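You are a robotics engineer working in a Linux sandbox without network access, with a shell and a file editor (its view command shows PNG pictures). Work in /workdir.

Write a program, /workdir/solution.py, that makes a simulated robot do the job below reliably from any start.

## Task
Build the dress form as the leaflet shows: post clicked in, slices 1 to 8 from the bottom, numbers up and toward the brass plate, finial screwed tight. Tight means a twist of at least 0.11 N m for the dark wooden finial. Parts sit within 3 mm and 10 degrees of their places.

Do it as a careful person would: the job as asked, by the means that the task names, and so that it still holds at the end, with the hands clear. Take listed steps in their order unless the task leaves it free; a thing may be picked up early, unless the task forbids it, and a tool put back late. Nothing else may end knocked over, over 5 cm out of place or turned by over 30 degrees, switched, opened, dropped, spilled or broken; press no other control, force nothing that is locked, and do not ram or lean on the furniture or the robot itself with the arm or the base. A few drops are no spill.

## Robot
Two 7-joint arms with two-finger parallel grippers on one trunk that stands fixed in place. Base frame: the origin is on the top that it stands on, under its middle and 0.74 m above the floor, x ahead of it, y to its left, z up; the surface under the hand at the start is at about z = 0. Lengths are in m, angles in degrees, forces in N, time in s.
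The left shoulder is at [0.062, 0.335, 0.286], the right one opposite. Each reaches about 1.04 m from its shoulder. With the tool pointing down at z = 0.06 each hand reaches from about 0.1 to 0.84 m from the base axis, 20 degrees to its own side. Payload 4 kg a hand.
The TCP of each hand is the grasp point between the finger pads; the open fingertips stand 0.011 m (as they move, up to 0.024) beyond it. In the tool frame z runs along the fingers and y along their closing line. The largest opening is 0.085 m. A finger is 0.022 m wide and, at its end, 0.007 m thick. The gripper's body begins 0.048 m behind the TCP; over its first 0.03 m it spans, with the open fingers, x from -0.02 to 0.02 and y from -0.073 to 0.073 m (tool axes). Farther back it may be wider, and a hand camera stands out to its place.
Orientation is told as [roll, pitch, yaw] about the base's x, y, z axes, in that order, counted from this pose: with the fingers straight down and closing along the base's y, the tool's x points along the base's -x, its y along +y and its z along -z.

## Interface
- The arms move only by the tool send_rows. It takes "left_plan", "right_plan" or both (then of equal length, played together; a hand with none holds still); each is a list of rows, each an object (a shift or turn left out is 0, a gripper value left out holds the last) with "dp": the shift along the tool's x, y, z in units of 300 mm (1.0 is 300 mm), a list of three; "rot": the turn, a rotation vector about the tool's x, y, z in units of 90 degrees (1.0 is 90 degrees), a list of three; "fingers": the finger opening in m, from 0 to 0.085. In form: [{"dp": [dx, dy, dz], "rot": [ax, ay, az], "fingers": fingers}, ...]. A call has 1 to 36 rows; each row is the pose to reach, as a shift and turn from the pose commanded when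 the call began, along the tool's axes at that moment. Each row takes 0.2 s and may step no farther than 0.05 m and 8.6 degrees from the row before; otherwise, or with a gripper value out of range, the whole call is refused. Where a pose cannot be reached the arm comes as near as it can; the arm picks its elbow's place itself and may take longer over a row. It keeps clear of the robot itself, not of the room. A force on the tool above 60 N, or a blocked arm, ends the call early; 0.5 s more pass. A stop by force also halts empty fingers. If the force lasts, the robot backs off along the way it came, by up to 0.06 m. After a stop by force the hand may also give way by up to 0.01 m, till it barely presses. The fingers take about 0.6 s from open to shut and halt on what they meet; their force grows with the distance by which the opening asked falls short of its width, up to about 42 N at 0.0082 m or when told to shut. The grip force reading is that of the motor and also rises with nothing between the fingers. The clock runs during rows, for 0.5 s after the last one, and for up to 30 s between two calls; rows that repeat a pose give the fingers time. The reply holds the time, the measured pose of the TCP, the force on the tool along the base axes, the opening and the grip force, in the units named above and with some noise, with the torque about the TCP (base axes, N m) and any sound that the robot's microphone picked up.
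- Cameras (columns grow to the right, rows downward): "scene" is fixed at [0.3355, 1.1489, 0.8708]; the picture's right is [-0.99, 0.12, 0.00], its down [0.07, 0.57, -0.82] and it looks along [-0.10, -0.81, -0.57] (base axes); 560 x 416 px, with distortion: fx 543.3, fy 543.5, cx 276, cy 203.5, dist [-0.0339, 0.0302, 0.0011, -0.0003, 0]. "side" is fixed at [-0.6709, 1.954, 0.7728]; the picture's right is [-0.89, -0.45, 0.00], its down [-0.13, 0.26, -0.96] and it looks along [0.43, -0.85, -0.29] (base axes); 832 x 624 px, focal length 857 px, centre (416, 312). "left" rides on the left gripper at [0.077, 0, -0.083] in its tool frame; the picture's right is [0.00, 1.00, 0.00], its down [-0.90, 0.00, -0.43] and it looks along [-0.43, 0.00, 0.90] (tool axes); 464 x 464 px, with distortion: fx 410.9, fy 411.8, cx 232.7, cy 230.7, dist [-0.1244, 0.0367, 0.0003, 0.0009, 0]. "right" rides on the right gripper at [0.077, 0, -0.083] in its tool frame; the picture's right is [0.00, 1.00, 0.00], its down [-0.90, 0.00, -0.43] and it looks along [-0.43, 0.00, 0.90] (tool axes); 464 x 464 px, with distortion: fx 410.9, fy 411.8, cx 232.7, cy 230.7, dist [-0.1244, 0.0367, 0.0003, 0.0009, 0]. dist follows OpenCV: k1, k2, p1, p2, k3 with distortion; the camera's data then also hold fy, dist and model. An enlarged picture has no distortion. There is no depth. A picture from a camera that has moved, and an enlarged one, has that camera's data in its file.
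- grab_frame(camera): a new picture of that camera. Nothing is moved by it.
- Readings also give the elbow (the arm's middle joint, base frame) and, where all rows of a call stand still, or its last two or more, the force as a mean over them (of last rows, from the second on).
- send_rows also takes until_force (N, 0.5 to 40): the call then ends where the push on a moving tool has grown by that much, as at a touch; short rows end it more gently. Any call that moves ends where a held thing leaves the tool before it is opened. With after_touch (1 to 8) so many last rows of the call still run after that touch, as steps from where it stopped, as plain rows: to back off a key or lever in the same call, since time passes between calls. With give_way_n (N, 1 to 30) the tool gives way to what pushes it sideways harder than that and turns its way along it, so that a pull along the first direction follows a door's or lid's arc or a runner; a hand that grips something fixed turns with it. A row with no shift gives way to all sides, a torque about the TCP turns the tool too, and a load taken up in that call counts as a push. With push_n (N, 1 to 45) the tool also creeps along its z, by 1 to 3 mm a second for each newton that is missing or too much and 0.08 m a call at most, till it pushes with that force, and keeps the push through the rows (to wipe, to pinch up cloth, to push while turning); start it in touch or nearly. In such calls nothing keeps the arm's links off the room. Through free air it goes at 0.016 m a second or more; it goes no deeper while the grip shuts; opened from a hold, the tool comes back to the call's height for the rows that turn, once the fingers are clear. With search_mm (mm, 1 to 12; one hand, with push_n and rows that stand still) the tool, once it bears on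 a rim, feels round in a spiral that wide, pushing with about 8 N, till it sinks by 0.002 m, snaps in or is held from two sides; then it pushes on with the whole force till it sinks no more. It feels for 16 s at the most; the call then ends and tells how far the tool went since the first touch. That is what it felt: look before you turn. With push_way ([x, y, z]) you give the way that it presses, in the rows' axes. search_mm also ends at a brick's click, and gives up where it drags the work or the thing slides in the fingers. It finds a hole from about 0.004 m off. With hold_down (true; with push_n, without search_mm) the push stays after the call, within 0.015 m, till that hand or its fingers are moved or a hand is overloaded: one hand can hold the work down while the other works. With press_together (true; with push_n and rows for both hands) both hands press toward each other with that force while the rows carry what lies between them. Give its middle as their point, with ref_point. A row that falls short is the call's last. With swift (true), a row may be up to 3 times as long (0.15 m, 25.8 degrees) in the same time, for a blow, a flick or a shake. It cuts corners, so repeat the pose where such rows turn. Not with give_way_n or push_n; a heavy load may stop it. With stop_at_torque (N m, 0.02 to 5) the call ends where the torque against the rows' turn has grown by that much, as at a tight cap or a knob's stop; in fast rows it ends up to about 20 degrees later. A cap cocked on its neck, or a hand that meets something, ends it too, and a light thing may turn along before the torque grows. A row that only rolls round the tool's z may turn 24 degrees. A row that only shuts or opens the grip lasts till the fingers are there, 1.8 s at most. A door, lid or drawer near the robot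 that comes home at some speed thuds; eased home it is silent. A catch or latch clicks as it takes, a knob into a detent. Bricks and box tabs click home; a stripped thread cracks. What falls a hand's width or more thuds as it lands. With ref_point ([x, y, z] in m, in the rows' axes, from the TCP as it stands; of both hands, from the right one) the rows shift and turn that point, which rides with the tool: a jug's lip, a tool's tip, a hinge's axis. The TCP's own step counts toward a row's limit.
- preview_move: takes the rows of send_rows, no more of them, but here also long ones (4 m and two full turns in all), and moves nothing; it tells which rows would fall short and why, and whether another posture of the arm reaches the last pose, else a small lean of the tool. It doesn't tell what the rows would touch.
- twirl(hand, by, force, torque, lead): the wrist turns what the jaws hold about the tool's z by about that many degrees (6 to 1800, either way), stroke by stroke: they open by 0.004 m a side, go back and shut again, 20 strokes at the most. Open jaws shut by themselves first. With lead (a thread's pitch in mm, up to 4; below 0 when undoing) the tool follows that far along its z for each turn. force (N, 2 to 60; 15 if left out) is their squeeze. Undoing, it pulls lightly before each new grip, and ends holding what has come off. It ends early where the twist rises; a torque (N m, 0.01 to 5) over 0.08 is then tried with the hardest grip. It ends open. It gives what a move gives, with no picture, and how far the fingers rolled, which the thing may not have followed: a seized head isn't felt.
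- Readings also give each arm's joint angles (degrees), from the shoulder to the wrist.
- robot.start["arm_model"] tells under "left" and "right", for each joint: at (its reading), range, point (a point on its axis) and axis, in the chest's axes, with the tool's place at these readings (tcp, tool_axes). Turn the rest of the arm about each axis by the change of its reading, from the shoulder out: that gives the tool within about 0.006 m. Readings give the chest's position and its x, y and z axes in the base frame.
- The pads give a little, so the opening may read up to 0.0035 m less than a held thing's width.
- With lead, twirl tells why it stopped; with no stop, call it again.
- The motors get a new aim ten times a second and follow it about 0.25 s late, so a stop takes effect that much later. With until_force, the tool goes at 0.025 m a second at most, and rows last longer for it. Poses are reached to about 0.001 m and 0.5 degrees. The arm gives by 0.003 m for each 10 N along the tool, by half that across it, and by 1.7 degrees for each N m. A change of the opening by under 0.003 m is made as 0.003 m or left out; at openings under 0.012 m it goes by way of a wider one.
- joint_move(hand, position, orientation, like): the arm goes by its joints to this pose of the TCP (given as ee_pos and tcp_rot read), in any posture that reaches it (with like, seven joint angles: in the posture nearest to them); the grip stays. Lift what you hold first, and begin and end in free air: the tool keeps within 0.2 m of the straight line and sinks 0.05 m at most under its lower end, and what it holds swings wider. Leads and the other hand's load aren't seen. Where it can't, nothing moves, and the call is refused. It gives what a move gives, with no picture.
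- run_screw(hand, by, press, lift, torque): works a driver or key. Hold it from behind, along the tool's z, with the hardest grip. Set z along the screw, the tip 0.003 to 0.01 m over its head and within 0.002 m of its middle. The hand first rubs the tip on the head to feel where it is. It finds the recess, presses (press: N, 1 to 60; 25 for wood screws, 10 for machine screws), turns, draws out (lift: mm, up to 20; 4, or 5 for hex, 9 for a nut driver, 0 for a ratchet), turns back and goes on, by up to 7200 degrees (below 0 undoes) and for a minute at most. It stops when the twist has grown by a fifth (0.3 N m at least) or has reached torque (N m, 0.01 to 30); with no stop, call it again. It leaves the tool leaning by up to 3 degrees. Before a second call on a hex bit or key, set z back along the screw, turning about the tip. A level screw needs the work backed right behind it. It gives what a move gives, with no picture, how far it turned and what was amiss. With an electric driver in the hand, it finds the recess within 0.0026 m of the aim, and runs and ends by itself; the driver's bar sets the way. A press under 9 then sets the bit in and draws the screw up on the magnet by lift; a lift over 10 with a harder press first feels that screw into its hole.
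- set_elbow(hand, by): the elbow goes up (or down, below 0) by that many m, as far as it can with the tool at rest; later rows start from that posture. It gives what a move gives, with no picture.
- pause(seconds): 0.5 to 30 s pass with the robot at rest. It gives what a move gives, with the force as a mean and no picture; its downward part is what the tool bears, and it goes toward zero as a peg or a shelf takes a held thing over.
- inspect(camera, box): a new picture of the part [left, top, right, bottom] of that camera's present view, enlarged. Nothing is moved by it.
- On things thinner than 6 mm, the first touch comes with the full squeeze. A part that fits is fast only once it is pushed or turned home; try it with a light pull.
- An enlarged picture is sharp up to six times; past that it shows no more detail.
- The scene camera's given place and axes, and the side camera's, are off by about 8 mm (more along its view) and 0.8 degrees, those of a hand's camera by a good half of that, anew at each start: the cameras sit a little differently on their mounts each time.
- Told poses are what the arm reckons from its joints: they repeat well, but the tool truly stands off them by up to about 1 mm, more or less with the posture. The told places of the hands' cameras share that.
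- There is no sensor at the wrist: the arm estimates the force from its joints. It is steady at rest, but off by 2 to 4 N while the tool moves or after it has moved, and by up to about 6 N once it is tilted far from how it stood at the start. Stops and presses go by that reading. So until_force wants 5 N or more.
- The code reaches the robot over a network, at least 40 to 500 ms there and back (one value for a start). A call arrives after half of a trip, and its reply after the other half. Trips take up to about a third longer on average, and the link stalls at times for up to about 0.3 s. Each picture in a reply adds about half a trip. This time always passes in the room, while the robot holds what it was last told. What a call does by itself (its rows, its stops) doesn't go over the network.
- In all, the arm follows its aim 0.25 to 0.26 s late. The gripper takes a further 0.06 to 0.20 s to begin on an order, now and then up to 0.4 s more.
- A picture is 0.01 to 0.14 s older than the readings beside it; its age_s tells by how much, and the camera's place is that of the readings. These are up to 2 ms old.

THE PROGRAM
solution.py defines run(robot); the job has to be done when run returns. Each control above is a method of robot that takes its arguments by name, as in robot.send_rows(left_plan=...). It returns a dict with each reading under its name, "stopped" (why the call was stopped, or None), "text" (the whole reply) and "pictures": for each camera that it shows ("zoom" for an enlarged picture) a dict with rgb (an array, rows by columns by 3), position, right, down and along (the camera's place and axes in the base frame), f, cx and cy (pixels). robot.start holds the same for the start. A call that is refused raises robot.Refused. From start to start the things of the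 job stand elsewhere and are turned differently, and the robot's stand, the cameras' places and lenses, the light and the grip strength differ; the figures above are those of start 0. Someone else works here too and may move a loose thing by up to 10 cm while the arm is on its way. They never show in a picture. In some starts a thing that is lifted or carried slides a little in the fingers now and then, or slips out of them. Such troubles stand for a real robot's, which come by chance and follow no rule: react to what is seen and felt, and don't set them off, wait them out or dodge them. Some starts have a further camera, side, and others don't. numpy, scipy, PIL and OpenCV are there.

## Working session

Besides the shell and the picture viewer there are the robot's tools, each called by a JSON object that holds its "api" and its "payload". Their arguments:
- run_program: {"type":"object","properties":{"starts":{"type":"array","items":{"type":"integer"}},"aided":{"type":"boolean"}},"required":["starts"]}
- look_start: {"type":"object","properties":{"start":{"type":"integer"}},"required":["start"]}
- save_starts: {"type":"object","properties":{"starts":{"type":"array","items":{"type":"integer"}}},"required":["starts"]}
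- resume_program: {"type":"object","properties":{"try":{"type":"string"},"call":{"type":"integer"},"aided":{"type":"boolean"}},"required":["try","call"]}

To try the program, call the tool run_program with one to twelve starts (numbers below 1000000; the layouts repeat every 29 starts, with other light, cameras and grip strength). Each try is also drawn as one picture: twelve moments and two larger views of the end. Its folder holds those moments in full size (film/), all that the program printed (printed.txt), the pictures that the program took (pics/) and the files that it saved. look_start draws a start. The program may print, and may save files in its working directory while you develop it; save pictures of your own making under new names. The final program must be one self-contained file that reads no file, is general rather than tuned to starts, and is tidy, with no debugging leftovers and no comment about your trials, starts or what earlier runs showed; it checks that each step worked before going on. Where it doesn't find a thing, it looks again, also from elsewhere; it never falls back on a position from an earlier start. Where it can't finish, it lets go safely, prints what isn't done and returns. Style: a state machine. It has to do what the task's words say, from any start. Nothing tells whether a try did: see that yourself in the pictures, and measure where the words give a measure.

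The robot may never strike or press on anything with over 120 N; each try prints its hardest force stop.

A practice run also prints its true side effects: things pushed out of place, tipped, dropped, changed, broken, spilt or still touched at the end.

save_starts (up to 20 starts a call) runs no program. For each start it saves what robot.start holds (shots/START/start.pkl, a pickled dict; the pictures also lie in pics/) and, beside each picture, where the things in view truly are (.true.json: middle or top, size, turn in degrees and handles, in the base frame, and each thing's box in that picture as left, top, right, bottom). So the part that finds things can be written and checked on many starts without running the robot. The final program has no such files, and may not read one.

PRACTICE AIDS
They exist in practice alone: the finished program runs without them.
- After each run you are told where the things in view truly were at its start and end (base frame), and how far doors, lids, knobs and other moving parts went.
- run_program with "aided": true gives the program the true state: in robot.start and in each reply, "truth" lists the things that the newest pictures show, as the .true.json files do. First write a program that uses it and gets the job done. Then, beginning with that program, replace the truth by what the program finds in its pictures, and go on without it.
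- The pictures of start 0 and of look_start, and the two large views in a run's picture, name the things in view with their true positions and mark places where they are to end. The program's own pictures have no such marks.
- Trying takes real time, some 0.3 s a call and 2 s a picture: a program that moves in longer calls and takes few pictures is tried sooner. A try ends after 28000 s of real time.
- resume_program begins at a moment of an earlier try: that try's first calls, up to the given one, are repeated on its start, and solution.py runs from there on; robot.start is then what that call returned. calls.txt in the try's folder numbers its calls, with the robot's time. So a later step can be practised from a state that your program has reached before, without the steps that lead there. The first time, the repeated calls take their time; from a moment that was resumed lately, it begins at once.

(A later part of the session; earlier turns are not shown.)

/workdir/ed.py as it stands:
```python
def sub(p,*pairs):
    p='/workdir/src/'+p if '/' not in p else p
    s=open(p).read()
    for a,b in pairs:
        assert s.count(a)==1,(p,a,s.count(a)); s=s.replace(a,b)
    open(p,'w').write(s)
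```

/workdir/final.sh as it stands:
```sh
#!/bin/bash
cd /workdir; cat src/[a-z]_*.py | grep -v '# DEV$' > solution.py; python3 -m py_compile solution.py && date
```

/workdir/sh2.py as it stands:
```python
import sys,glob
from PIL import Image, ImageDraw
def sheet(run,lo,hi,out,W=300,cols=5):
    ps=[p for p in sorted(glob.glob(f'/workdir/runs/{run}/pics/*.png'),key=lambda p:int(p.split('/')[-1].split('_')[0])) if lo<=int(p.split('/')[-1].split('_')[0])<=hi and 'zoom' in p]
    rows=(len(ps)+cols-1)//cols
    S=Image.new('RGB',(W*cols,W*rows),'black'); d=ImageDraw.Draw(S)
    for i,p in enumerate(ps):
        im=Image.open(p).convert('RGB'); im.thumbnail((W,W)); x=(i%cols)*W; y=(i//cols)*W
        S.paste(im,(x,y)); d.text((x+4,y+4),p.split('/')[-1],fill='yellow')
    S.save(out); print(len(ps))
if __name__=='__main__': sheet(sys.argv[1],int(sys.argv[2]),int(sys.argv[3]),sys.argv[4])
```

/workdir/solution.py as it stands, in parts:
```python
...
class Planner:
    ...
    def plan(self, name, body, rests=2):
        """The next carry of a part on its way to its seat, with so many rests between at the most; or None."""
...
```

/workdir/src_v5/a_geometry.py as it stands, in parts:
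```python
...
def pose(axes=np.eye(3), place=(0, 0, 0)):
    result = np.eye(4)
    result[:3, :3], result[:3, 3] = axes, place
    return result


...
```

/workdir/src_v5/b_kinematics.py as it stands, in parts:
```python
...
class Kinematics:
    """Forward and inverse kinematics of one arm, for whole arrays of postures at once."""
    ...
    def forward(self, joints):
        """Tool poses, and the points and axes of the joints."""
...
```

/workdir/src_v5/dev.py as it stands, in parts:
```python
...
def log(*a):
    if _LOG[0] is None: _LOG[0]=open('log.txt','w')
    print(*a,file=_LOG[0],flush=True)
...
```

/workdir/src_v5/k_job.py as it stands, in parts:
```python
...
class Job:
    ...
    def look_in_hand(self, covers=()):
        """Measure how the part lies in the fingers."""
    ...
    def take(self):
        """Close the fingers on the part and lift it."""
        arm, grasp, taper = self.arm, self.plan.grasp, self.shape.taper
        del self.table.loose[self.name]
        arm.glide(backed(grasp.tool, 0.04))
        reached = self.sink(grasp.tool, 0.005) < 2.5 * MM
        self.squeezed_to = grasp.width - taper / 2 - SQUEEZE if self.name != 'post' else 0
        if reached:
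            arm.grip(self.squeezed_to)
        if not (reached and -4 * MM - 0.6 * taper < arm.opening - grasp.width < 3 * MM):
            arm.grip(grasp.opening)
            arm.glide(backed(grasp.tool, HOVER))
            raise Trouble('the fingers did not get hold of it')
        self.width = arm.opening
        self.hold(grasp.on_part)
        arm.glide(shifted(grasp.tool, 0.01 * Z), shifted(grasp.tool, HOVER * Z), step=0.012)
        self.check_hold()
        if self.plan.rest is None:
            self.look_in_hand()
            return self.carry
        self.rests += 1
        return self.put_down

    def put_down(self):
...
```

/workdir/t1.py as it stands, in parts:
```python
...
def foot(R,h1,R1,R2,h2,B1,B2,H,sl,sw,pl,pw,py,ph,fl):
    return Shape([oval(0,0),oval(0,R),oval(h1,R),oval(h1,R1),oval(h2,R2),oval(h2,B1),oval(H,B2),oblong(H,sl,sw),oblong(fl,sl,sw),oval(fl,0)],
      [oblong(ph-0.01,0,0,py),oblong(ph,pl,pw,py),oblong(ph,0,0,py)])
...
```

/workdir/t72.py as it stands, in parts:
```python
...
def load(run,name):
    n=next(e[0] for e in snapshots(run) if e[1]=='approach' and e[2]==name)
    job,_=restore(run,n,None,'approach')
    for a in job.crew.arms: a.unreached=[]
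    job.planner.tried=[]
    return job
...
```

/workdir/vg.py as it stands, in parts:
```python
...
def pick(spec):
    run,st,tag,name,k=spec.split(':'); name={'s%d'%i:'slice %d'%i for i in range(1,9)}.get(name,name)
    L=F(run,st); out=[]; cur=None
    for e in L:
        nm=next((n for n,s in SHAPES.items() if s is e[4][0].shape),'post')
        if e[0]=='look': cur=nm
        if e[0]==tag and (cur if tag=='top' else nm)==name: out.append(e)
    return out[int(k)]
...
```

View /workdir/ends55_56.png

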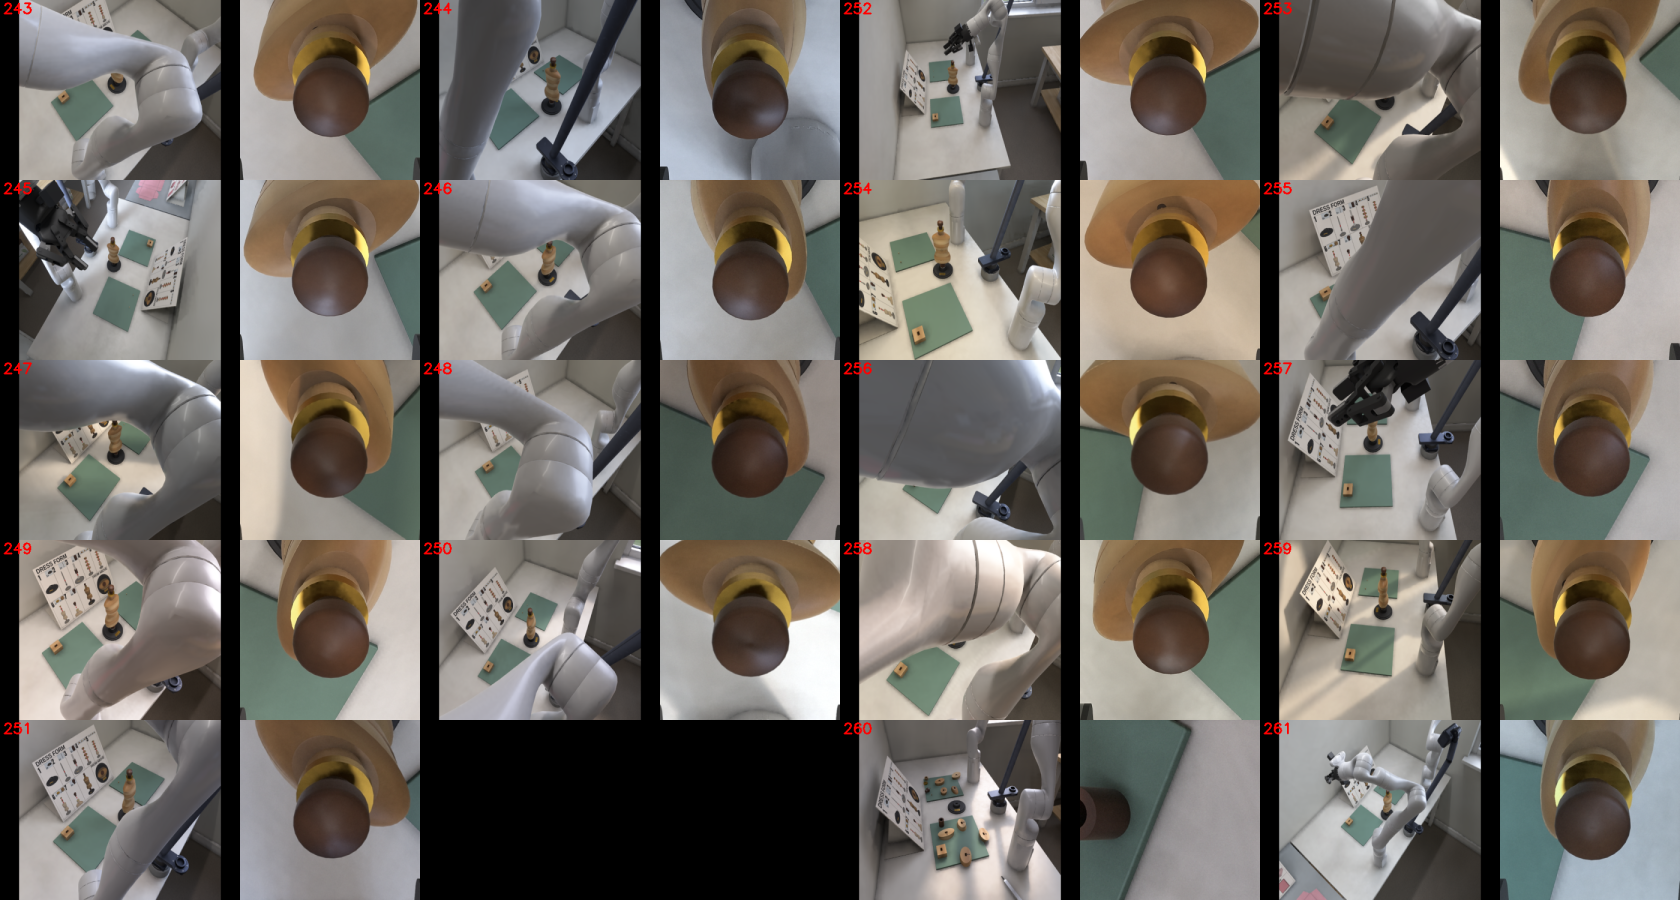

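{"api": "run_program", "payload": {"starts": [262,263,264,265,266,267,268,269,270,289]}}

```text
start 262: the program ran to its end; ended at 1201 s after 558 calls; force stops 0; side effects: none; picture: runs/060_start262/film.png
truly, at the start (base frame, m): dress form foot middle [0.328, -0.03, 0.014], turned -100.0 degrees; long dark sleeve middle [0.47, 0.041, 0.015], turned -175.0 degrees; dress form slice middle [0.274, -0.372, 0.017], turned -111.0 degrees; dress form slice middle [0.351, 0.296, 0.017], turned 95.0 degrees; dress form slice middle [0.26, 0.102, 0.017], turned -104.0 degrees; dress form slice middle [0.352, -0.215, 0.017], turned -34.0 degrees; dress form slice middle [0.214, 0.297, 0.014], turned -134.0 degrees; dress form slice middle [0.366, -0.318, 0.017], turned 82.0 degrees; dress form slice middle [0.359, 0.132, 0.017], turned -86.0 degrees; dress form slice middle [0.217, -0.214, 0.015], turned 118.0 degrees; short pale neck middle [0.433, -0.215, 0.017], turned -169.0 degrees; brass neck disc middle [0.487, -0.169, 0.012], turned -83.0 degrees; flat metal post middle [0.466, 0.175, 0.018], turned 0.0 degrees; dark wooden finial middle [0.534, -0.284, 0.013], turned 163.0 degrees; dress form leaflet middle [0.623, -0.03, 0.133], turned -90.0 degrees; finial board middle [0.358, -0.255, 0.009], turned -90.0 degrees
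truly, at the end (base frame, m): dress form foot middle [0.328, -0.03, 0.014], turned -100.0 degrees; long dark sleeve middle [0.328, -0.03, 0.05], turned -55.0 degrees; dress form slice middle [0.329, -0.031, 0.077], turned -99.0 degrees; dress form slice middle [0.329, -0.031, 0.095], turned -100.0 degrees; dress form slice middle [0.329, -0.03, 0.113], turned -100.0 degrees; dress form slice middle [0.326, -0.031, 0.131], turned -100.0 degrees; dress form slice middle [0.324, -0.03, 0.149], turned -100.0 degrees; dress form slice middle [0.324, -0.029, 0.167], turned -100.0 degrees; dress form slice middle [0.325, -0.03, 0.185], turned -100.0 degrees; dress form slice middle [0.328, -0.031, 0.203], turned -100.0 degrees; short pale neck middle [0.328, -0.03, 0.221], turned -166.0 degrees; brass neck disc middle [0.328, -0.03, 0.234], turned -84.0 degrees; flat metal post middle [0.328, -0.03, 0.128], turned -100.0 degrees; dark wooden finial middle [0.328, -0.03, 0.255], turned -20.0 degrees
slice 2: the fingers did not get hold of it
slice 2: the right arm was stopped on its way: stopped (right hand): the held thing left the tool; the commanded pose is now the measured one
slice 2: it slipped out of the fingers
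slice 8: the left arm was stopped on its way: stopped (left hand): the held thing left the tool; the commanded pose is now the measured one
disc: it does not lie where it did
disc: the fingers did not get hold of it
The dress form is built.

start 263: the program ran to its end; ended at 1242 s after 488 calls; force stops 0; side effects: none; picture: runs/060_start263/film.png
truly, at the start (base frame, m): dress form foot middle [0.299, -0.129, 0.014], turned -88.0 degrees; long dark sleeve middle [0.476, 0.02, 0.026], turned 111.0 degrees; dress form slice middle [0.245, -0.465, 0.017], turned 85.0 degrees; dress form slice middle [0.323, 0.203, 0.017], turned -57.0 degrees; dress form slice middle [0.234, 0.034, 0.017], turned -134.0 degrees; dress form slice middle [0.364, -0.299, 0.017], turned -107.0 degrees; dress form slice middle [0.216, 0.166, 0.014], turned -83.0 degrees; dress form slice middle [0.377, -0.418, 0.017], turned 87.0 degrees; dress form slice middle [0.35, -0.004, 0.017], turned 36.0 degrees; dress form slice middle [0.266, -0.257, 0.017], turned -127.0 degrees; short pale neck middle [0.443, -0.431, 0.017], turned 56.0 degrees; brass neck disc middle [0.471, -0.349, 0.012], turned -47.0 degrees; flat metal post middle [0.509, 0.235, 0.011], turned 87.0 degrees; dark wooden finial middle [0.453, -0.293, 0.025], turned 83.0 degrees; dress form leaflet middle [0.613, -0.126, 0.133], turned -90.0 degrees; finial board middle [0.354, -0.361, 0.009], turned -97.0 degrees
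truly, at the end (base frame, m): dress form foot middle [0.299, -0.129, 0.014], turned -88.0 degrees; long dark sleeve middle [0.299, -0.13, 0.05], turned 83.0 degrees; dress form slice middle [0.299, -0.13, 0.077], turned -88.0 degrees; dress form slice middle [0.3, -0.13, 0.095], turned -88.0 degrees; dress form slice middle [0.299, -0.13, 0.113], turned -88.0 degrees; dress form slice middle [0.297, -0.13, 0.131], turned -89.0 degrees; dress form slice middle [0.295, -0.129, 0.149], turned -88.0 degrees; dress form slice middle [0.294, -0.13, 0.166], turned -89.0 degrees; dress form slice middle [0.296, -0.129, 0.184], turned -90.0 degrees; dress form slice middle [0.298, -0.129, 0.202], turned -89.0 degrees; short pale neck middle [0.298, -0.128, 0.22], turned 125.0 degrees; brass neck disc middle [0.299, -0.129, 0.233], turned -80.0 degrees; flat metal post middle [0.299, -0.129, 0.128], turned 92.0 degrees; dark wooden finial middle [0.299, -0.129, 0.254], turned 39.0 degrees
slice 4: the fingers did not get hold of it
The dress form is built.

start 264: the program ran to its end; ended at 1025 s after 472 calls; force stops 0; side effects: none; picture: runs/060_start264/film.png
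truly, at the start (base frame, m): dress form foot middle [0.315, -0.22, 0.014], turned -90.0 degrees; long dark sleeve middle [0.503, 0.106, 0.022], turned -36.0 degrees; dress form slice middle [0.225, -0.505, 0.017], turned -34.0 degrees; dress form slice middle [0.361, 0.058, 0.017], turned 90.0 degrees; dress form slice middle [0.245, -0.096, 0.017], turned -36.0 degrees; dress form slice middle [0.332, -0.395, 0.017], turned 13.0 degrees; dress form slice middle [0.268, 0.101, 0.017], turned -92.0 degrees; dress form slice middle [0.366, -0.518, 0.017], turned 82.0 degrees; dress form slice middle [0.359, -0.068, 0.017], turned -86.0 degrees; dress form slice middle [0.218, -0.39, 0.016], turned 30.0 degrees; short pale neck middle [0.47, -0.597, 0.013], turned -64.0 degrees; brass neck disc middle [0.494, -0.441, 0.01], turned -170.0 degrees; flat metal post middle [0.473, 0.006, 0.017], turned 0.0 degrees; dark wooden finial middle [0.515, -0.54, 0.014], turned -52.0 degrees; post board middle [0.358, -0.005, 0.016], turned -90.0 degrees; dress form leaflet middle [0.626, -0.263, 0.133], turned -91.0 degrees
truly, at the end (base frame, m): dress form foot middle [0.315, -0.22, 0.014], turned -90.0 degrees; long dark sleeve middle [0.314, -0.22, 0.05], turned -105.0 degrees; dress form slice middle [0.315, -0.22, 0.077], turned -92.0 degrees; dress form slice middle [0.316, -0.221, 0.095], turned -91.0 degrees; dress form slice middle [0.316, -0.221, 0.113], turned -91.0 degrees; dress form slice middle [0.313, -0.22, 0.131], turned -91.0 degrees; dress form slice middle [0.31, -0.221, 0.149], turned -91.0 degrees; dress form slice middle [0.311, -0.22, 0.166], turned -90.0 degrees; dress form slice middle [0.312, -0.221, 0.184], turned -91.0 degrees; dress form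 slice middle [0.315, -0.22, 0.202], turned -91.0 degrees; short pale neck middle [0.315, -0.22, 0.22], turned 2.0 degrees; brass neck disc middle [0.315, -0.22, 0.233], turned 135.0 degrees; flat metal post middle [0.315, -0.22, 0.128], turned 89.0 degrees; dark wooden finial middle [0.315, -0.22, 0.254], turned 164.0 degrees
disc: it does not lie where it did
The dress form is built.

start 265: the program ran to its end; ended at 1138 s after 424 calls; force stops 0; side effects: none; picture: runs/060_start265/film.png
truly, at the start (base frame, m): dress form foot middle [0.322, -0.234, 0.014], turned -66.0 degrees; long dark sleeve middle [0.51, 0.083, 0.015], turned 79.0 degrees; dress form slice middle [0.214, -0.517, 0.015], turned -167.0 degrees; dress form slice middle [0.384, 0.016, 0.017], turned 11.0 degrees; dress form slice middle [0.232, -0.063, 0.017], turned 34.0 degrees; dress form slice middle [0.412, -0.411, 0.017], turned 172.0 degrees; dress form slice middle [0.262, 0.1, 0.017], turned 43.0 degrees; dress form slice middle [0.366, -0.518, 0.017], turned 82.0 degrees; dress form slice middle [0.332, -0.096, 0.017], turned 88.0 degrees; dress form slice middle [0.235, -0.408, 0.017], turned -33.0 degrees; short pale neck middle [0.475, -0.357, 0.017], turned -90.0 degrees; brass neck disc middle [0.427, -0.598, 0.008], turned -121.0 degrees; flat metal post middle [0.458, 0.133, 0.015], turned -59.0 degrees; dark wooden finial middle [0.479, -0.4, 0.022], turned 65.0 degrees; dress form leaflet middle [0.618, -0.251, 0.133], turned -90.0 degrees; finial board middle [0.358, -0.455, 0.009], turned -90.0 degrees
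truly, at the end (base frame, m): dress form foot middle [0.322, -0.235, 0.014], turned -67.0 degrees; long dark sleeve middle [0.321, -0.235, 0.05], turned 149.0 degrees; dress form slice middle [0.323, -0.235, 0.077], turned -67.0 degrees; dress form slice middle [0.324, -0.235, 0.095], turned -67.0 degrees; dress form slice middle [0.324, -0.234, 0.113], turned -67.0 degrees; dress form slice middle [0.321, -0.235, 0.131], turned -69.0 degrees; dress form slice middle [0.319, -0.236, 0.149], turned -67.0 degrees; dress form slice middle [0.319, -0.237, 0.166], turned -67.0 degrees; dress form slice middle [0.32, -0.235, 0.184], turned -69.0 degrees; dress form slice middle [0.323, -0.235, 0.202], turned -68.0 degrees; short pale neck middle [0.324, -0.235, 0.22], turned -101.0 degrees; brass neck disc middle [0.323, -0.235, 0.233], turned -129.0 degrees; flat metal post middle [0.322, -0.235, 0.128], turned 112.0 degrees; dark wooden finial middle [0.322, -0.235, 0.254], turned 89.0 degrees
The dress form is built.

start 266: the program ran to its end; ended at 1277 s after 502 calls; force stops 0; side effects: none; picture: runs/060_start266/film.png
truly, at the start (base frame, m): dress form foot middle [0.235, 0.016, 0.014], turned 15.0 degrees; long dark sleeve middle [0.491, 0.154, 0.026], turned -90.0 degrees; dress form slice middle [0.271, -0.267, 0.017], turned -90.0 degrees; dress form slice middle [0.368, 0.307, 0.017], turned 92.0 degrees; dress form slice middle [0.248, 0.186, 0.017], turned -163.0 degrees; dress form slice middle [0.412, -0.124, 0.017], turned -87.0 degrees; dress form slice middle [0.27, 0.346, 0.017], turned 110.0 degrees; dress form slice middle [0.378, -0.284, 0.017], turned 38.0 degrees; dress form slice middle [0.384, 0.197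, 0.017], turned -112.0 degrees; dress form slice middle [0.248, -0.128, 0.017], turned 41.0 degrees; short pale neck middle [0.499, -0.277, 0.013], turned 162.0 degrees; brass neck disc middle [0.448, -0.205, 0.012], turned 90.0 degrees; flat metal post middle [0.447, 0.362, 0.015], turned 162.0 degrees; dark wooden finial middle [0.497, -0.168, 0.015], turned 1.0 degrees; dress form leaflet middle [0.628, 0.01, 0.133], turned -90.0 degrees; post board middle [0.367, 0.244, 0.016], turned -88.0 degrees
truly, at the end (base frame, m): dress form foot middle [0.235, 0.016, 0.014], turned 14.0 degrees; long dark sleeve middle [0.234, 0.016, 0.05], turned 105.0 degrees; dress form slice middle [0.234, 0.018, 0.077], turned 16.0 degrees; dress form slice middle [0.234, 0.017, 0.095], turned 16.0 degrees; dress form slice middle [0.234, 0.017, 0.113], turned 16.0 degrees; dress form slice middle [0.235, 0.014, 0.131], turned 16.0 degrees; dress form slice middle [0.236, 0.013, 0.149], turned 15.0 degrees; dress form slice middle [0.236, 0.013, 0.167], turned 15.0 degrees; dress form slice middle [0.235, 0.014, 0.185], turned 16.0 degrees; dress form slice middle [0.234, 0.017, 0.203], turned 16.0 degrees; short pale neck middle [0.234, 0.016, 0.221], turned -99.0 degrees; brass neck disc middle [0.235, 0.016, 0.234], turned 42.0 degrees; flat metal post middle [0.235, 0.016, 0.128], turned 16.0 degrees; dark wooden finial middle [0.235, 0.016, 0.255], turned -146.0 degrees
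slice 1: it slipped out of the fingers
slice 3: it slipped out of the fingers
finial: the left arm was stopped on its way: stopped (left hand): the held thing left the tool; the commanded pose is now the measured one
The dress form is built.

start 267: the program ran to its end; ended at 1098 s after 464 calls; force stops 0; side effects: none; picture: runs/060_start267/film.png
truly, at the start (base frame, m): dress form foot middle [0.291, -0.233, 0.014], turned -77.0 degrees; long dark sleeve middle [0.476, -0.081, 0.026], turned -151.0 degrees; dress form slice middle [0.231, -0.533, 0.017], turned 17.0 degrees; dress form slice middle [0.331, 0.089, 0.017], turned -86.0 degrees; dress form slice middle [0.271, -0.067, 0.017], turned -82.0 degrees; dress form slice middle [0.335, -0.387, 0.017], turned 100.0 degrees; dress form slice middle [0.214, 0.044, 0.014], turned 105.0 degrees; dress form slice middle [0.352, -0.484, 0.017], turned -107.0 degrees; dress form slice middle [0.361, -0.076, 0.017], turned -98.0 degrees; dress form slice middle [0.242, -0.403, 0.017], turned 160.0 degrees; short pale neck middle [0.492, -0.59, 0.014], turned 48.0 degrees; brass neck disc middle [0.485, -0.427, 0.012], turned 152.0 degrees; flat metal post middle [0.469, 0.09, 0.015], turned 69.0 degrees; dark wooden finial middle [0.474, -0.339, 0.022], turned -139.0 degrees; finial board middle [0.358, -0.455, 0.009], turned -90.0 degrees; dress form leaflet middle [0.623, -0.23, 0.133], turned -90.0 degrees
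truly, at the end (base frame, m): dress form foot middle [0.289, -0.233, 0.014], turned -78.0 degrees; long dark sleeve middle [0.29, -0.232, 0.05], turned 129.0 degrees; dress form slice middle [0.29, -0.232, 0.077], turned -78.0 degrees; dress form slice middle [0.291, -0.233, 0.095], turned -78.0 degrees; dress form slice middle [0.291, -0.233, 0.113], turned -78.0 degrees; dress form slice middle [0.289, -0.234, 0.131], turned -78.0 degrees; dress form slice middle [0.286, -0.234, 0.149], turned -78.0 degrees; dress form slice middle [0.286, -0.234, 0.167], turned -79.0 degrees; dress form slice middle [0.287, -0.234, 0.185], turned -78.0 degrees; dress form slice middle [0.29, -0.233, 0.203], turned -78.0 degrees; short pale neck middle [0.29, -0.234, 0.221], turned 106.0 degrees; brass neck disc middle [0.29, -0.234, 0.234], turned -166.0 degrees; flat metal post middle [0.289, -0.233, 0.128], turned 102.0 degrees; dark wooden finial middle [0.289, -0.233, 0.255], turned -163.0 degrees
slice 2: it slipped out of the fingers
disc: it slipped out of the fingers
finial: it does not lie where it did
The dress form is built.

start 268: the program ran to its end; ended at 1084 s after 402 calls; force stops 0; side effects: none; picture: runs/060_start268/film.png
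truly, at the start (base frame, m): dress form foot middle [0.307, -0.132, 0.014], turned -97.0 degrees; long dark sleeve middle [0.476, -0.018, 0.026], turned 19.0 degrees; dress form slice middle [0.261, -0.455, 0.017], turned 85.0 degrees; dress form slice middle [0.361, 0.158, 0.017], turned 90.0 degrees; dress form slice middle [0.282, 0.044, 0.017], turned -32.0 degrees; dress form slice middle [0.385, -0.282, 0.017], turned 65.0 degrees; dress form slice middle [0.262, 0.175, 0.017], turned -122.0 degrees; dress form slice middle [0.358, -0.396, 0.017], turned -157.0 degrees; dress form slice middle [0.396, 0.034, 0.017], turned -58.0 degrees; dress form slice middle [0.27, -0.292, 0.017], turned -84.0 degrees; short pale neck middle [0.452, -0.373, 0.017], turned -31.0 degrees; brass neck disc middle [0.501, -0.49, 0.008], turned -92.0 degrees; flat metal post middle [0.448, 0.214, 0.015], turned 98.0 degrees; dark wooden finial middle [0.485, -0.288, 0.022], turned 147.0 degrees; dress form leaflet middle [0.623, -0.13, 0.133], turned -90.0 degrees; post board middle [0.358, 0.095, 0.016], turned -90.0 degrees
truly, at the end (base frame, m): dress form foot middle [0.307, -0.133, 0.014], turned -98.0 degrees; long dark sleeve middle [0.307, -0.132, 0.05], turned 1.0 degrees; dress form slice middle [0.308, -0.134, 0.077], turned -98.0 degrees; dress form slice middle [0.308, -0.134, 0.095], turned -98.0 degrees; dress form slice middle [0.308, -0.133, 0.113], turned -98.0 degrees; dress form slice middle [0.305, -0.133, 0.131], turned -98.0 degrees; dress form slice middle [0.303, -0.133, 0.149], turned -98.0 degrees; dress form slice middle [0.303, -0.133, 0.166], turned -96.0 degrees; dress form slice middle [0.304, -0.132, 0.184], turned -98.0 degrees; dress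 form slice middle [0.307, -0.133, 0.202], turned -99.0 degrees; short pale neck middle [0.308, -0.132, 0.22], turned -14.0 degrees; brass neck disc middle [0.308, -0.133, 0.233], turned -61.0 degrees; flat metal post middle [0.307, -0.133, 0.128], turned 82.0 degrees; dark wooden finial middle [0.307, -0.133, 0.254], turned -29.0 degrees
The dress form is built.

start 269: the program ran to its end; ended at 1051 s after 456 calls; force stops 0; side effects: none; picture: runs/060_start269/film.png
truly, at the start (base frame, m): dress form foot middle [0.278, 0.067, 0.014], turned 178.0 degrees; long dark sleeve middle [0.451, 0.191, 0.026], turned -51.0 degrees; dress form slice middle [0.273, -0.262, 0.017], turned 155.0 degrees; dress form slice middle [0.387, 0.396, 0.017], turned -86.0 degrees; dress form slice middle [0.243, 0.267, 0.017], turned -127.0 degrees; dress form slice middle [0.336, -0.059, 0.017], turned -137.0 degrees; dress form slice middle [0.217, 0.399, 0.015], turned 6.0 degrees; dress form slice middle [0.362, -0.176, 0.017], turned 180.0 degrees; dress form slice middle [0.37, 0.265, 0.017], turned -178.0 degrees; dress form slice middle [0.219, -0.139, 0.015], turned 78.0 degrees; short pale neck middle [0.446, -0.179, 0.017], turned -162.0 degrees; brass neck disc middle [0.417, -0.291, 0.01], turned -4.0 degrees; flat metal post middle [0.509, 0.45, 0.01], turned 10.0 degrees; dark wooden finial middle [0.46, -0.089, 0.022], turned 43.0 degrees; dress form leaflet middle [0.629, 0.09, 0.133], turned -90.0 degrees; post board middle [0.365, 0.305, 0.016], turned -88.0 degrees
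truly, at the end (base frame, m): dress form foot middle [0.278, 0.066, 0.014], turned 176.0 degrees; long dark sleeve middle [0.278, 0.066, 0.05], turned -56.0 degrees; dress form slice middle [0.277, 0.064, 0.077], turned 176.0 degrees; dress form slice middle [0.277, 0.065, 0.095], turned 175.0 degrees; dress form slice middle [0.277, 0.064, 0.113], turned 176.0 degrees; dress form slice middle [0.277, 0.067, 0.131], turned 176.0 degrees; dress form slice middle [0.278, 0.07, 0.149], turned 176.0 degrees; dress form slice middle [0.278, 0.07, 0.167], turned 175.0 degrees; dress form slice middle [0.278, 0.069, 0.185], turned 176.0 degrees; dress form slice middle [0.278, 0.066, 0.203], turned 176.0 degrees; short pale neck middle [0.278, 0.067, 0.221], turned -168.0 degrees; brass neck disc middle [0.277, 0.066, 0.234], turned 102.0 degrees; flat metal post middle [0.278, 0.066, 0.128], turned -4.0 degrees; dark wooden finial middle [0.278, 0.066, 0.255], turned -143.0 degrees
finial: it does not lie where it did
The dress form is built.

start 270: the program ran to its end; ended at 1158 s after 477 calls; force stops 0; side effects: none; picture: runs/060_start270/film.png
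truly, at the start (base frame, m): dress form foot middle [0.29, -0.213, 0.014], turned -88.0 degrees; long dark sleeve middle [0.45, -0.008, 0.026], turned -54.0 degrees; dress form slice middle [0.25, -0.545, 0.017], turned -43.0 degrees; dress form slice middle [0.362, 0.112, 0.017], turned -11.0 degrees; dress form slice middle [0.229, -0.045, 0.017], turned 143.0 degrees; dress form slice middle [0.38, -0.37, 0.017], turned 67.0 degrees; dress form slice middle [0.239, 0.106, 0.017], turned -157.0 degrees; dress form slice middle [0.381, -0.505, 0.017], turned 29.0 degrees; dress form slice middle [0.36, -0.08, 0.017], turned -107.0 degrees; dress form slice middle [0.226, -0.408, 0.015], turned -63.0 degrees; short pale neck middle [0.463, -0.579, 0.017], turned -124.0 degrees; brass neck disc middle [0.493, -0.487, 0.012], turned 34.0 degrees; flat metal post middle [0.467, 0.131, 0.015], turned 92.0 degrees; dark wooden finial middle [0.462, -0.349, 0.022], turned 160.0 degrees; dress form leaflet middle [0.62, -0.225, 0.133], turned -87.0 degrees; finial board middle [0.369, -0.465, 0.009], turned -90.0 degrees
truly, at the end (base frame, m): dress form foot middle [0.29, -0.213, 0.014], turned -87.0 degrees; long dark sleeve middle [0.29, -0.213, 0.05], turned -82.0 degrees; dress form slice middle [0.291, -0.212, 0.077], turned -88.0 degrees; dress form slice middle [0.291, -0.213, 0.095], turned -89.0 degrees; dress form slice middle [0.291, -0.213, 0.113], turned -88.0 degrees; dress form slice middle [0.288, -0.213, 0.131], turned -89.0 degrees; dress form slice middle [0.286, -0.213, 0.149], turned -89.0 degrees; dress form slice middle [0.286, -0.213, 0.167], turned -88.0 degrees; dress form slice middle [0.287, -0.213, 0.185], turned -88.0 degrees;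 dress form slice middle [0.29, -0.213, 0.203], turned -88.0 degrees; short pale neck middle [0.29, -0.212, 0.221], turned -52.0 degrees; brass neck disc middle [0.29, -0.212, 0.234], turned 107.0 degrees; flat metal post middle [0.29, -0.213, 0.128], turned 92.0 degrees; dark wooden finial middle [0.29, -0.213, 0.255], turned -101.0 degrees
slice 4: the fingers did not get hold of it
finial: it does not lie where it did
The dress form is built.

start 289: the program ran to its end; ended at 1478 s after 604 calls; force stops 0; side effects: none; picture: runs/060_start289/film.png
truly, at the start (base frame, m): dress form foot middle [0.254, -0.079, 0.014], turned 172.0 degrees; long dark sleeve middle [0.373, 0.042, 0.026], turned 82.0 degrees; dress form slice middle [0.18, -0.393, 0.017], turned -140.0 degrees; dress form slice middle [0.293, 0.256, 0.017], turned -103.0 degrees; dress form slice middle [0.263, 0.073, 0.017], turned -86.0 degrees; dress form slice middle [0.31, -0.231, 0.017], turned -101.0 degrees; dress form slice middle [0.166, 0.169, 0.014], turned -94.0 degrees; dress form slice middle [0.32, -0.346, 0.017], turned -154.0 degrees; dress form slice middle [0.359, 0.115, 0.017], turned -172.0 degrees; dress form slice middle [0.23, -0.235, 0.017], turned -82.0 degrees; short pale neck middle [0.415, -0.418, 0.017], turned 151.0 degrees; brass neck disc middle [0.426, -0.367, 0.012], turned 166.0 degrees; flat metal post middle [0.454, 0.211, 0.01], turned 1.0 degrees; dark wooden finial middle [0.422, -0.264, 0.022], turned -134.0 degrees; dress form leaflet middle [0.577, -0.045, 0.133], turned -91.0 degrees; post board middle [0.308, 0.145, 0.016], turned -90.0 degrees
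truly, at the end (base frame, m): dress form foot middle [0.254, -0.079, 0.014], turned 172.0 degrees; long dark sleeve middle [0.253, -0.079, 0.05], turned 73.0 degrees; dress form slice middle [0.253, -0.08, 0.077], turned 172.0 degrees; dress form slice middle [0.254, -0.08, 0.095], turned 172.0 degrees; dress form slice middle [0.254, -0.081, 0.113], turned 171.0 degrees; dress form slice middle [0.253, -0.078, 0.131], turned 172.0 degrees; dress form slice middle [0.255, -0.076, 0.149], turned 173.0 degrees; dress form slice middle [0.254, -0.076, 0.167], turned 172.0 degrees; dress form slice middle [0.254, -0.076, 0.185], turned 172.0 degrees; dress form slice middle [0.254, -0.08, 0.203], turned 171.0 degrees; short pale neck middle [0.254, -0.079, 0.221], turned -137.0 degrees; brass neck disc middle [0.255, -0.079, 0.234], turned 135.0 degrees; flat metal post middle [0.254, -0.079, 0.128], turned 172.0 degrees; dark wooden finial middle [0.254, -0.079, 0.255], turned -126.0 degrees
post: it is not seen in the fingers
post: it is not seen in the fingers
post: it is not seen in the fingers
post: it slipped out of the fingers
post: the right arm was stopped on its way: stopped (right hand): the held thing left the tool; the commanded pose is now the measured one
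sleeve: it does not lie where it did
slice 2: it slipped out of the fingers
slice 6: the right arm was stopped on its way: stopped (right hand): the held thing left the tool; the commanded pose is now the measured one
The dress form is built.
```

```bash
cd /workdir && cat > seats.py <<'EOF'
import glob,json,sys,numpy as np,cv2
def sheet(run,feet,out,W=170):
    rows=[]
    for s,(x,y) in feet.items():
        d=f'runs/{run}_start{s}'; ps=sorted(glob.glob(d+'/pics/*_zoom.json'),key=lambda p:int(p.split('/')[-1].split('_')[0]))
        js=[json.load(open(p)) for p in ps]; row=[]
        for z in [0.077+0.018*k for k in range(8)]+[0.255]:
            P=np.array([x,y,z]); pick=None
            for p,j in zip(ps,js):
                ray=np.array(j['along'])+np.array(j['right'])*(232-j['cx'])/j['f']+np.array(j['down'])*(232-j['cy'])/j['f']; ray/=np.linalg.norm(ray)
                v=P-j['position']
                if np.linalg.norm(np.cross(v,ray))<0.0075 and 0.16<v@ray<0.24: pick=p
            im=cv2.resize(cv2.imread(pick[:-4]+'png'),(W,W),interpolation=cv2.INTER_AREA)[::-1,::-1].copy() if pick else np.zeros((W,W,3),np.uint8)
            row.append(im)
        r=np.hstack(row); cv2.putText(r,str(s),(3,16),0,0.6,(0,0,255),2); rows.append(r)
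    cv2.imwrite(out,np.vstack(rows))
if __name__=='__main__':
    sheet('060',{262:(.328,-.03),263:(.299,-.129),264:(.315,-.22),265:(.322,-.235),266:(.235,.016),267:(.29,-.233),268:(.307,-.133),269:(.278,.066),270:(.29,-.213),289:(.254,-.079)},'seats060.png')
EOF
python seats.py; python -c "
import sh2; sh2.sheet('060_start289',95,200,'s289.png',W=200,cols=8)"
```

```text
24
```

View /workdir/seats060.png

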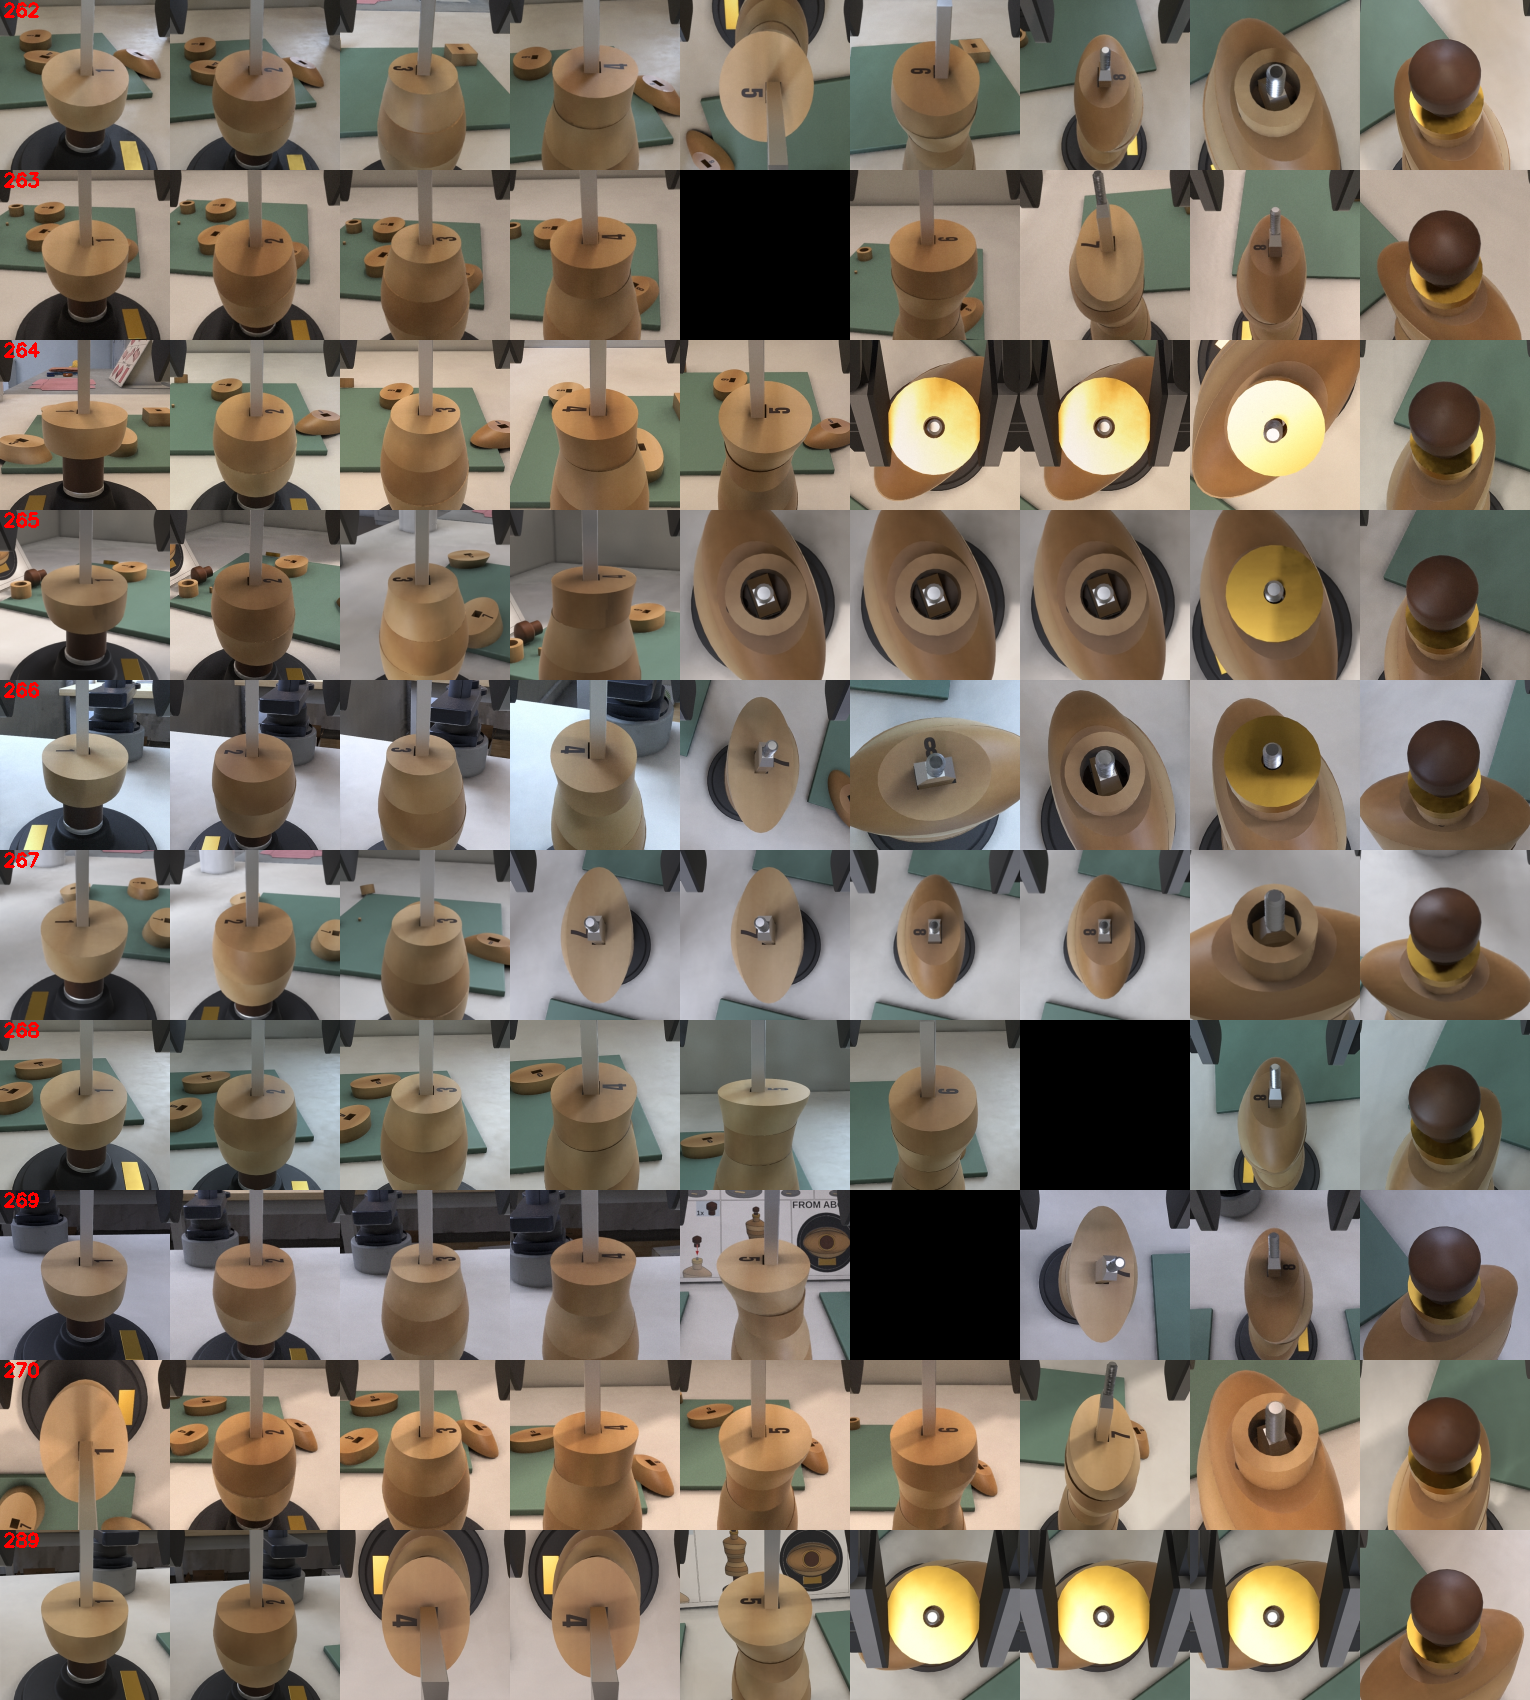

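View /workdir/s289.png

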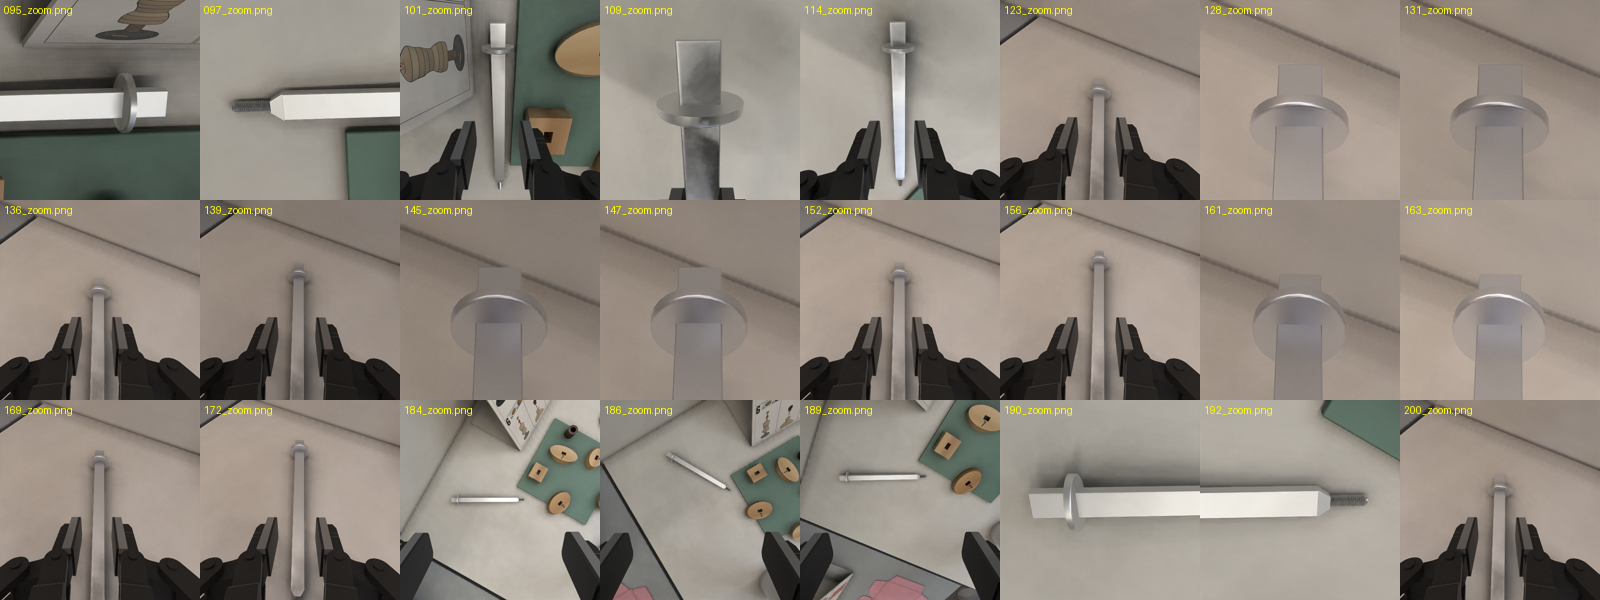

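```bash
cd /workdir && cat > t77.py <<'EOF'
from t72 import *
tot=[];
runs=[r for r in sorted(glob.glob('runs/04[5-9]_*')+glob.glob('runs/05[0-39]_*')) if os.path.exists(r+'/log.pkl')]
for r in runs:
    f=open(r+'/log.pkl','rb'); _,_,start=pickle.load(f)
    if 'arm_model' not in start: continue
    K={h:Kinematics(start['arm_model'][h],pose(np.array(start['chest axes']).T,start['chest position'])) for h in ('left','right')}
    last=start
    while True:
        try: name,k,q=pickle.load(f)
        except EOFError: break
        if not isinstance(q,dict) or 'left_ee_pos' not in q: continue
        if name=='joint_move':
            h=k['hand']
            if last[h+'_grasp_force']>15:
                P=K[h].forward(np.linspace(last[h+'_joint angles'],q[h+'_joint angles'],10))[0][:,:3,3]
                dq=np.abs(np.array(last[h+'_joint angles'])-q[h+'_joint angles']).max()
                tot+= [(*p,(1+dq/40)/10) for p in P]
        last=q
T=np.array(tot); w=T[:,3]/T[:,3].sum(); print(len(runs),len(T)//10)
for lab,m in (('x<0.0',T[:,0]<0),('x<0.06',T[:,0]<0.06),('x<0.12',T[:,0]<0.12),('x<0.18',T[:,0]<0.18),('x>0.55',T[:,0]>0.55),('x>0.62',T[:,0]>0.62),('|y|>0.55',abs(T[:,1])>0.55),('z>0.35',T[:,2]>0.35),('z>0.45',T[:,2]>0.45),('z>0.6',T[:,2]>0.6)): print(lab,round(100*w[m].sum(),1),'%')
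EOF
timeout 550 python t77.py
```

```text
10 574
x<0.0 0.2 %
x<0.06 0.4 %
x<0.12 0.5 %
x<0.18 1.3 %
x>0.55 2.7 %
x>0.62 0.1 %
|y|>0.55 6.6 %
z>0.35 1.7 %
z>0.45 0.1 %
z>0.6 0.0 %
```

```bash
cd /workdir && python - <<'EOF'
from ed import sub
sub('k_job.py',("""        if self.plan.rest is None:
            self.look_in_hand()
            return self.carry
        self.rests += 1
        return self.put_down
""","""        if self.plan.rest is not None:
            self.rests += 1
            return self.put_down
        try:
            self.look_in_hand()
        except Trouble:
            if self.name != 'post':  # Bare metal can look just like the table; it is measured again at the foot.
                raise
        return self.carry
"""))
EOF
./final.sh && cp solution.py final_v6.py && rm -rf src_v6 && cp -r src src_v6 && diff final_v5.py final_v6.py; awk 'length>120' solution.py | wc -l; grep -c -E "DEV|pickle|snapshot|Spy" solution.py
```

```text
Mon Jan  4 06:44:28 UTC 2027
2036c2036,2039
<         if self.plan.rest is None:
---
>         if self.plan.rest is not None:
>             self.rests += 1
>             return self.put_down
>         try:
2038,2040c2041,2044
<             return self.carry
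<         self.rests += 1
<         return self.put_down
---
>         except Trouble:
>             if self.name != 'post':  # Bare metal can look just like the table; it is measured again at the foot.
>                 raise
>         return self.carry
0
0
```

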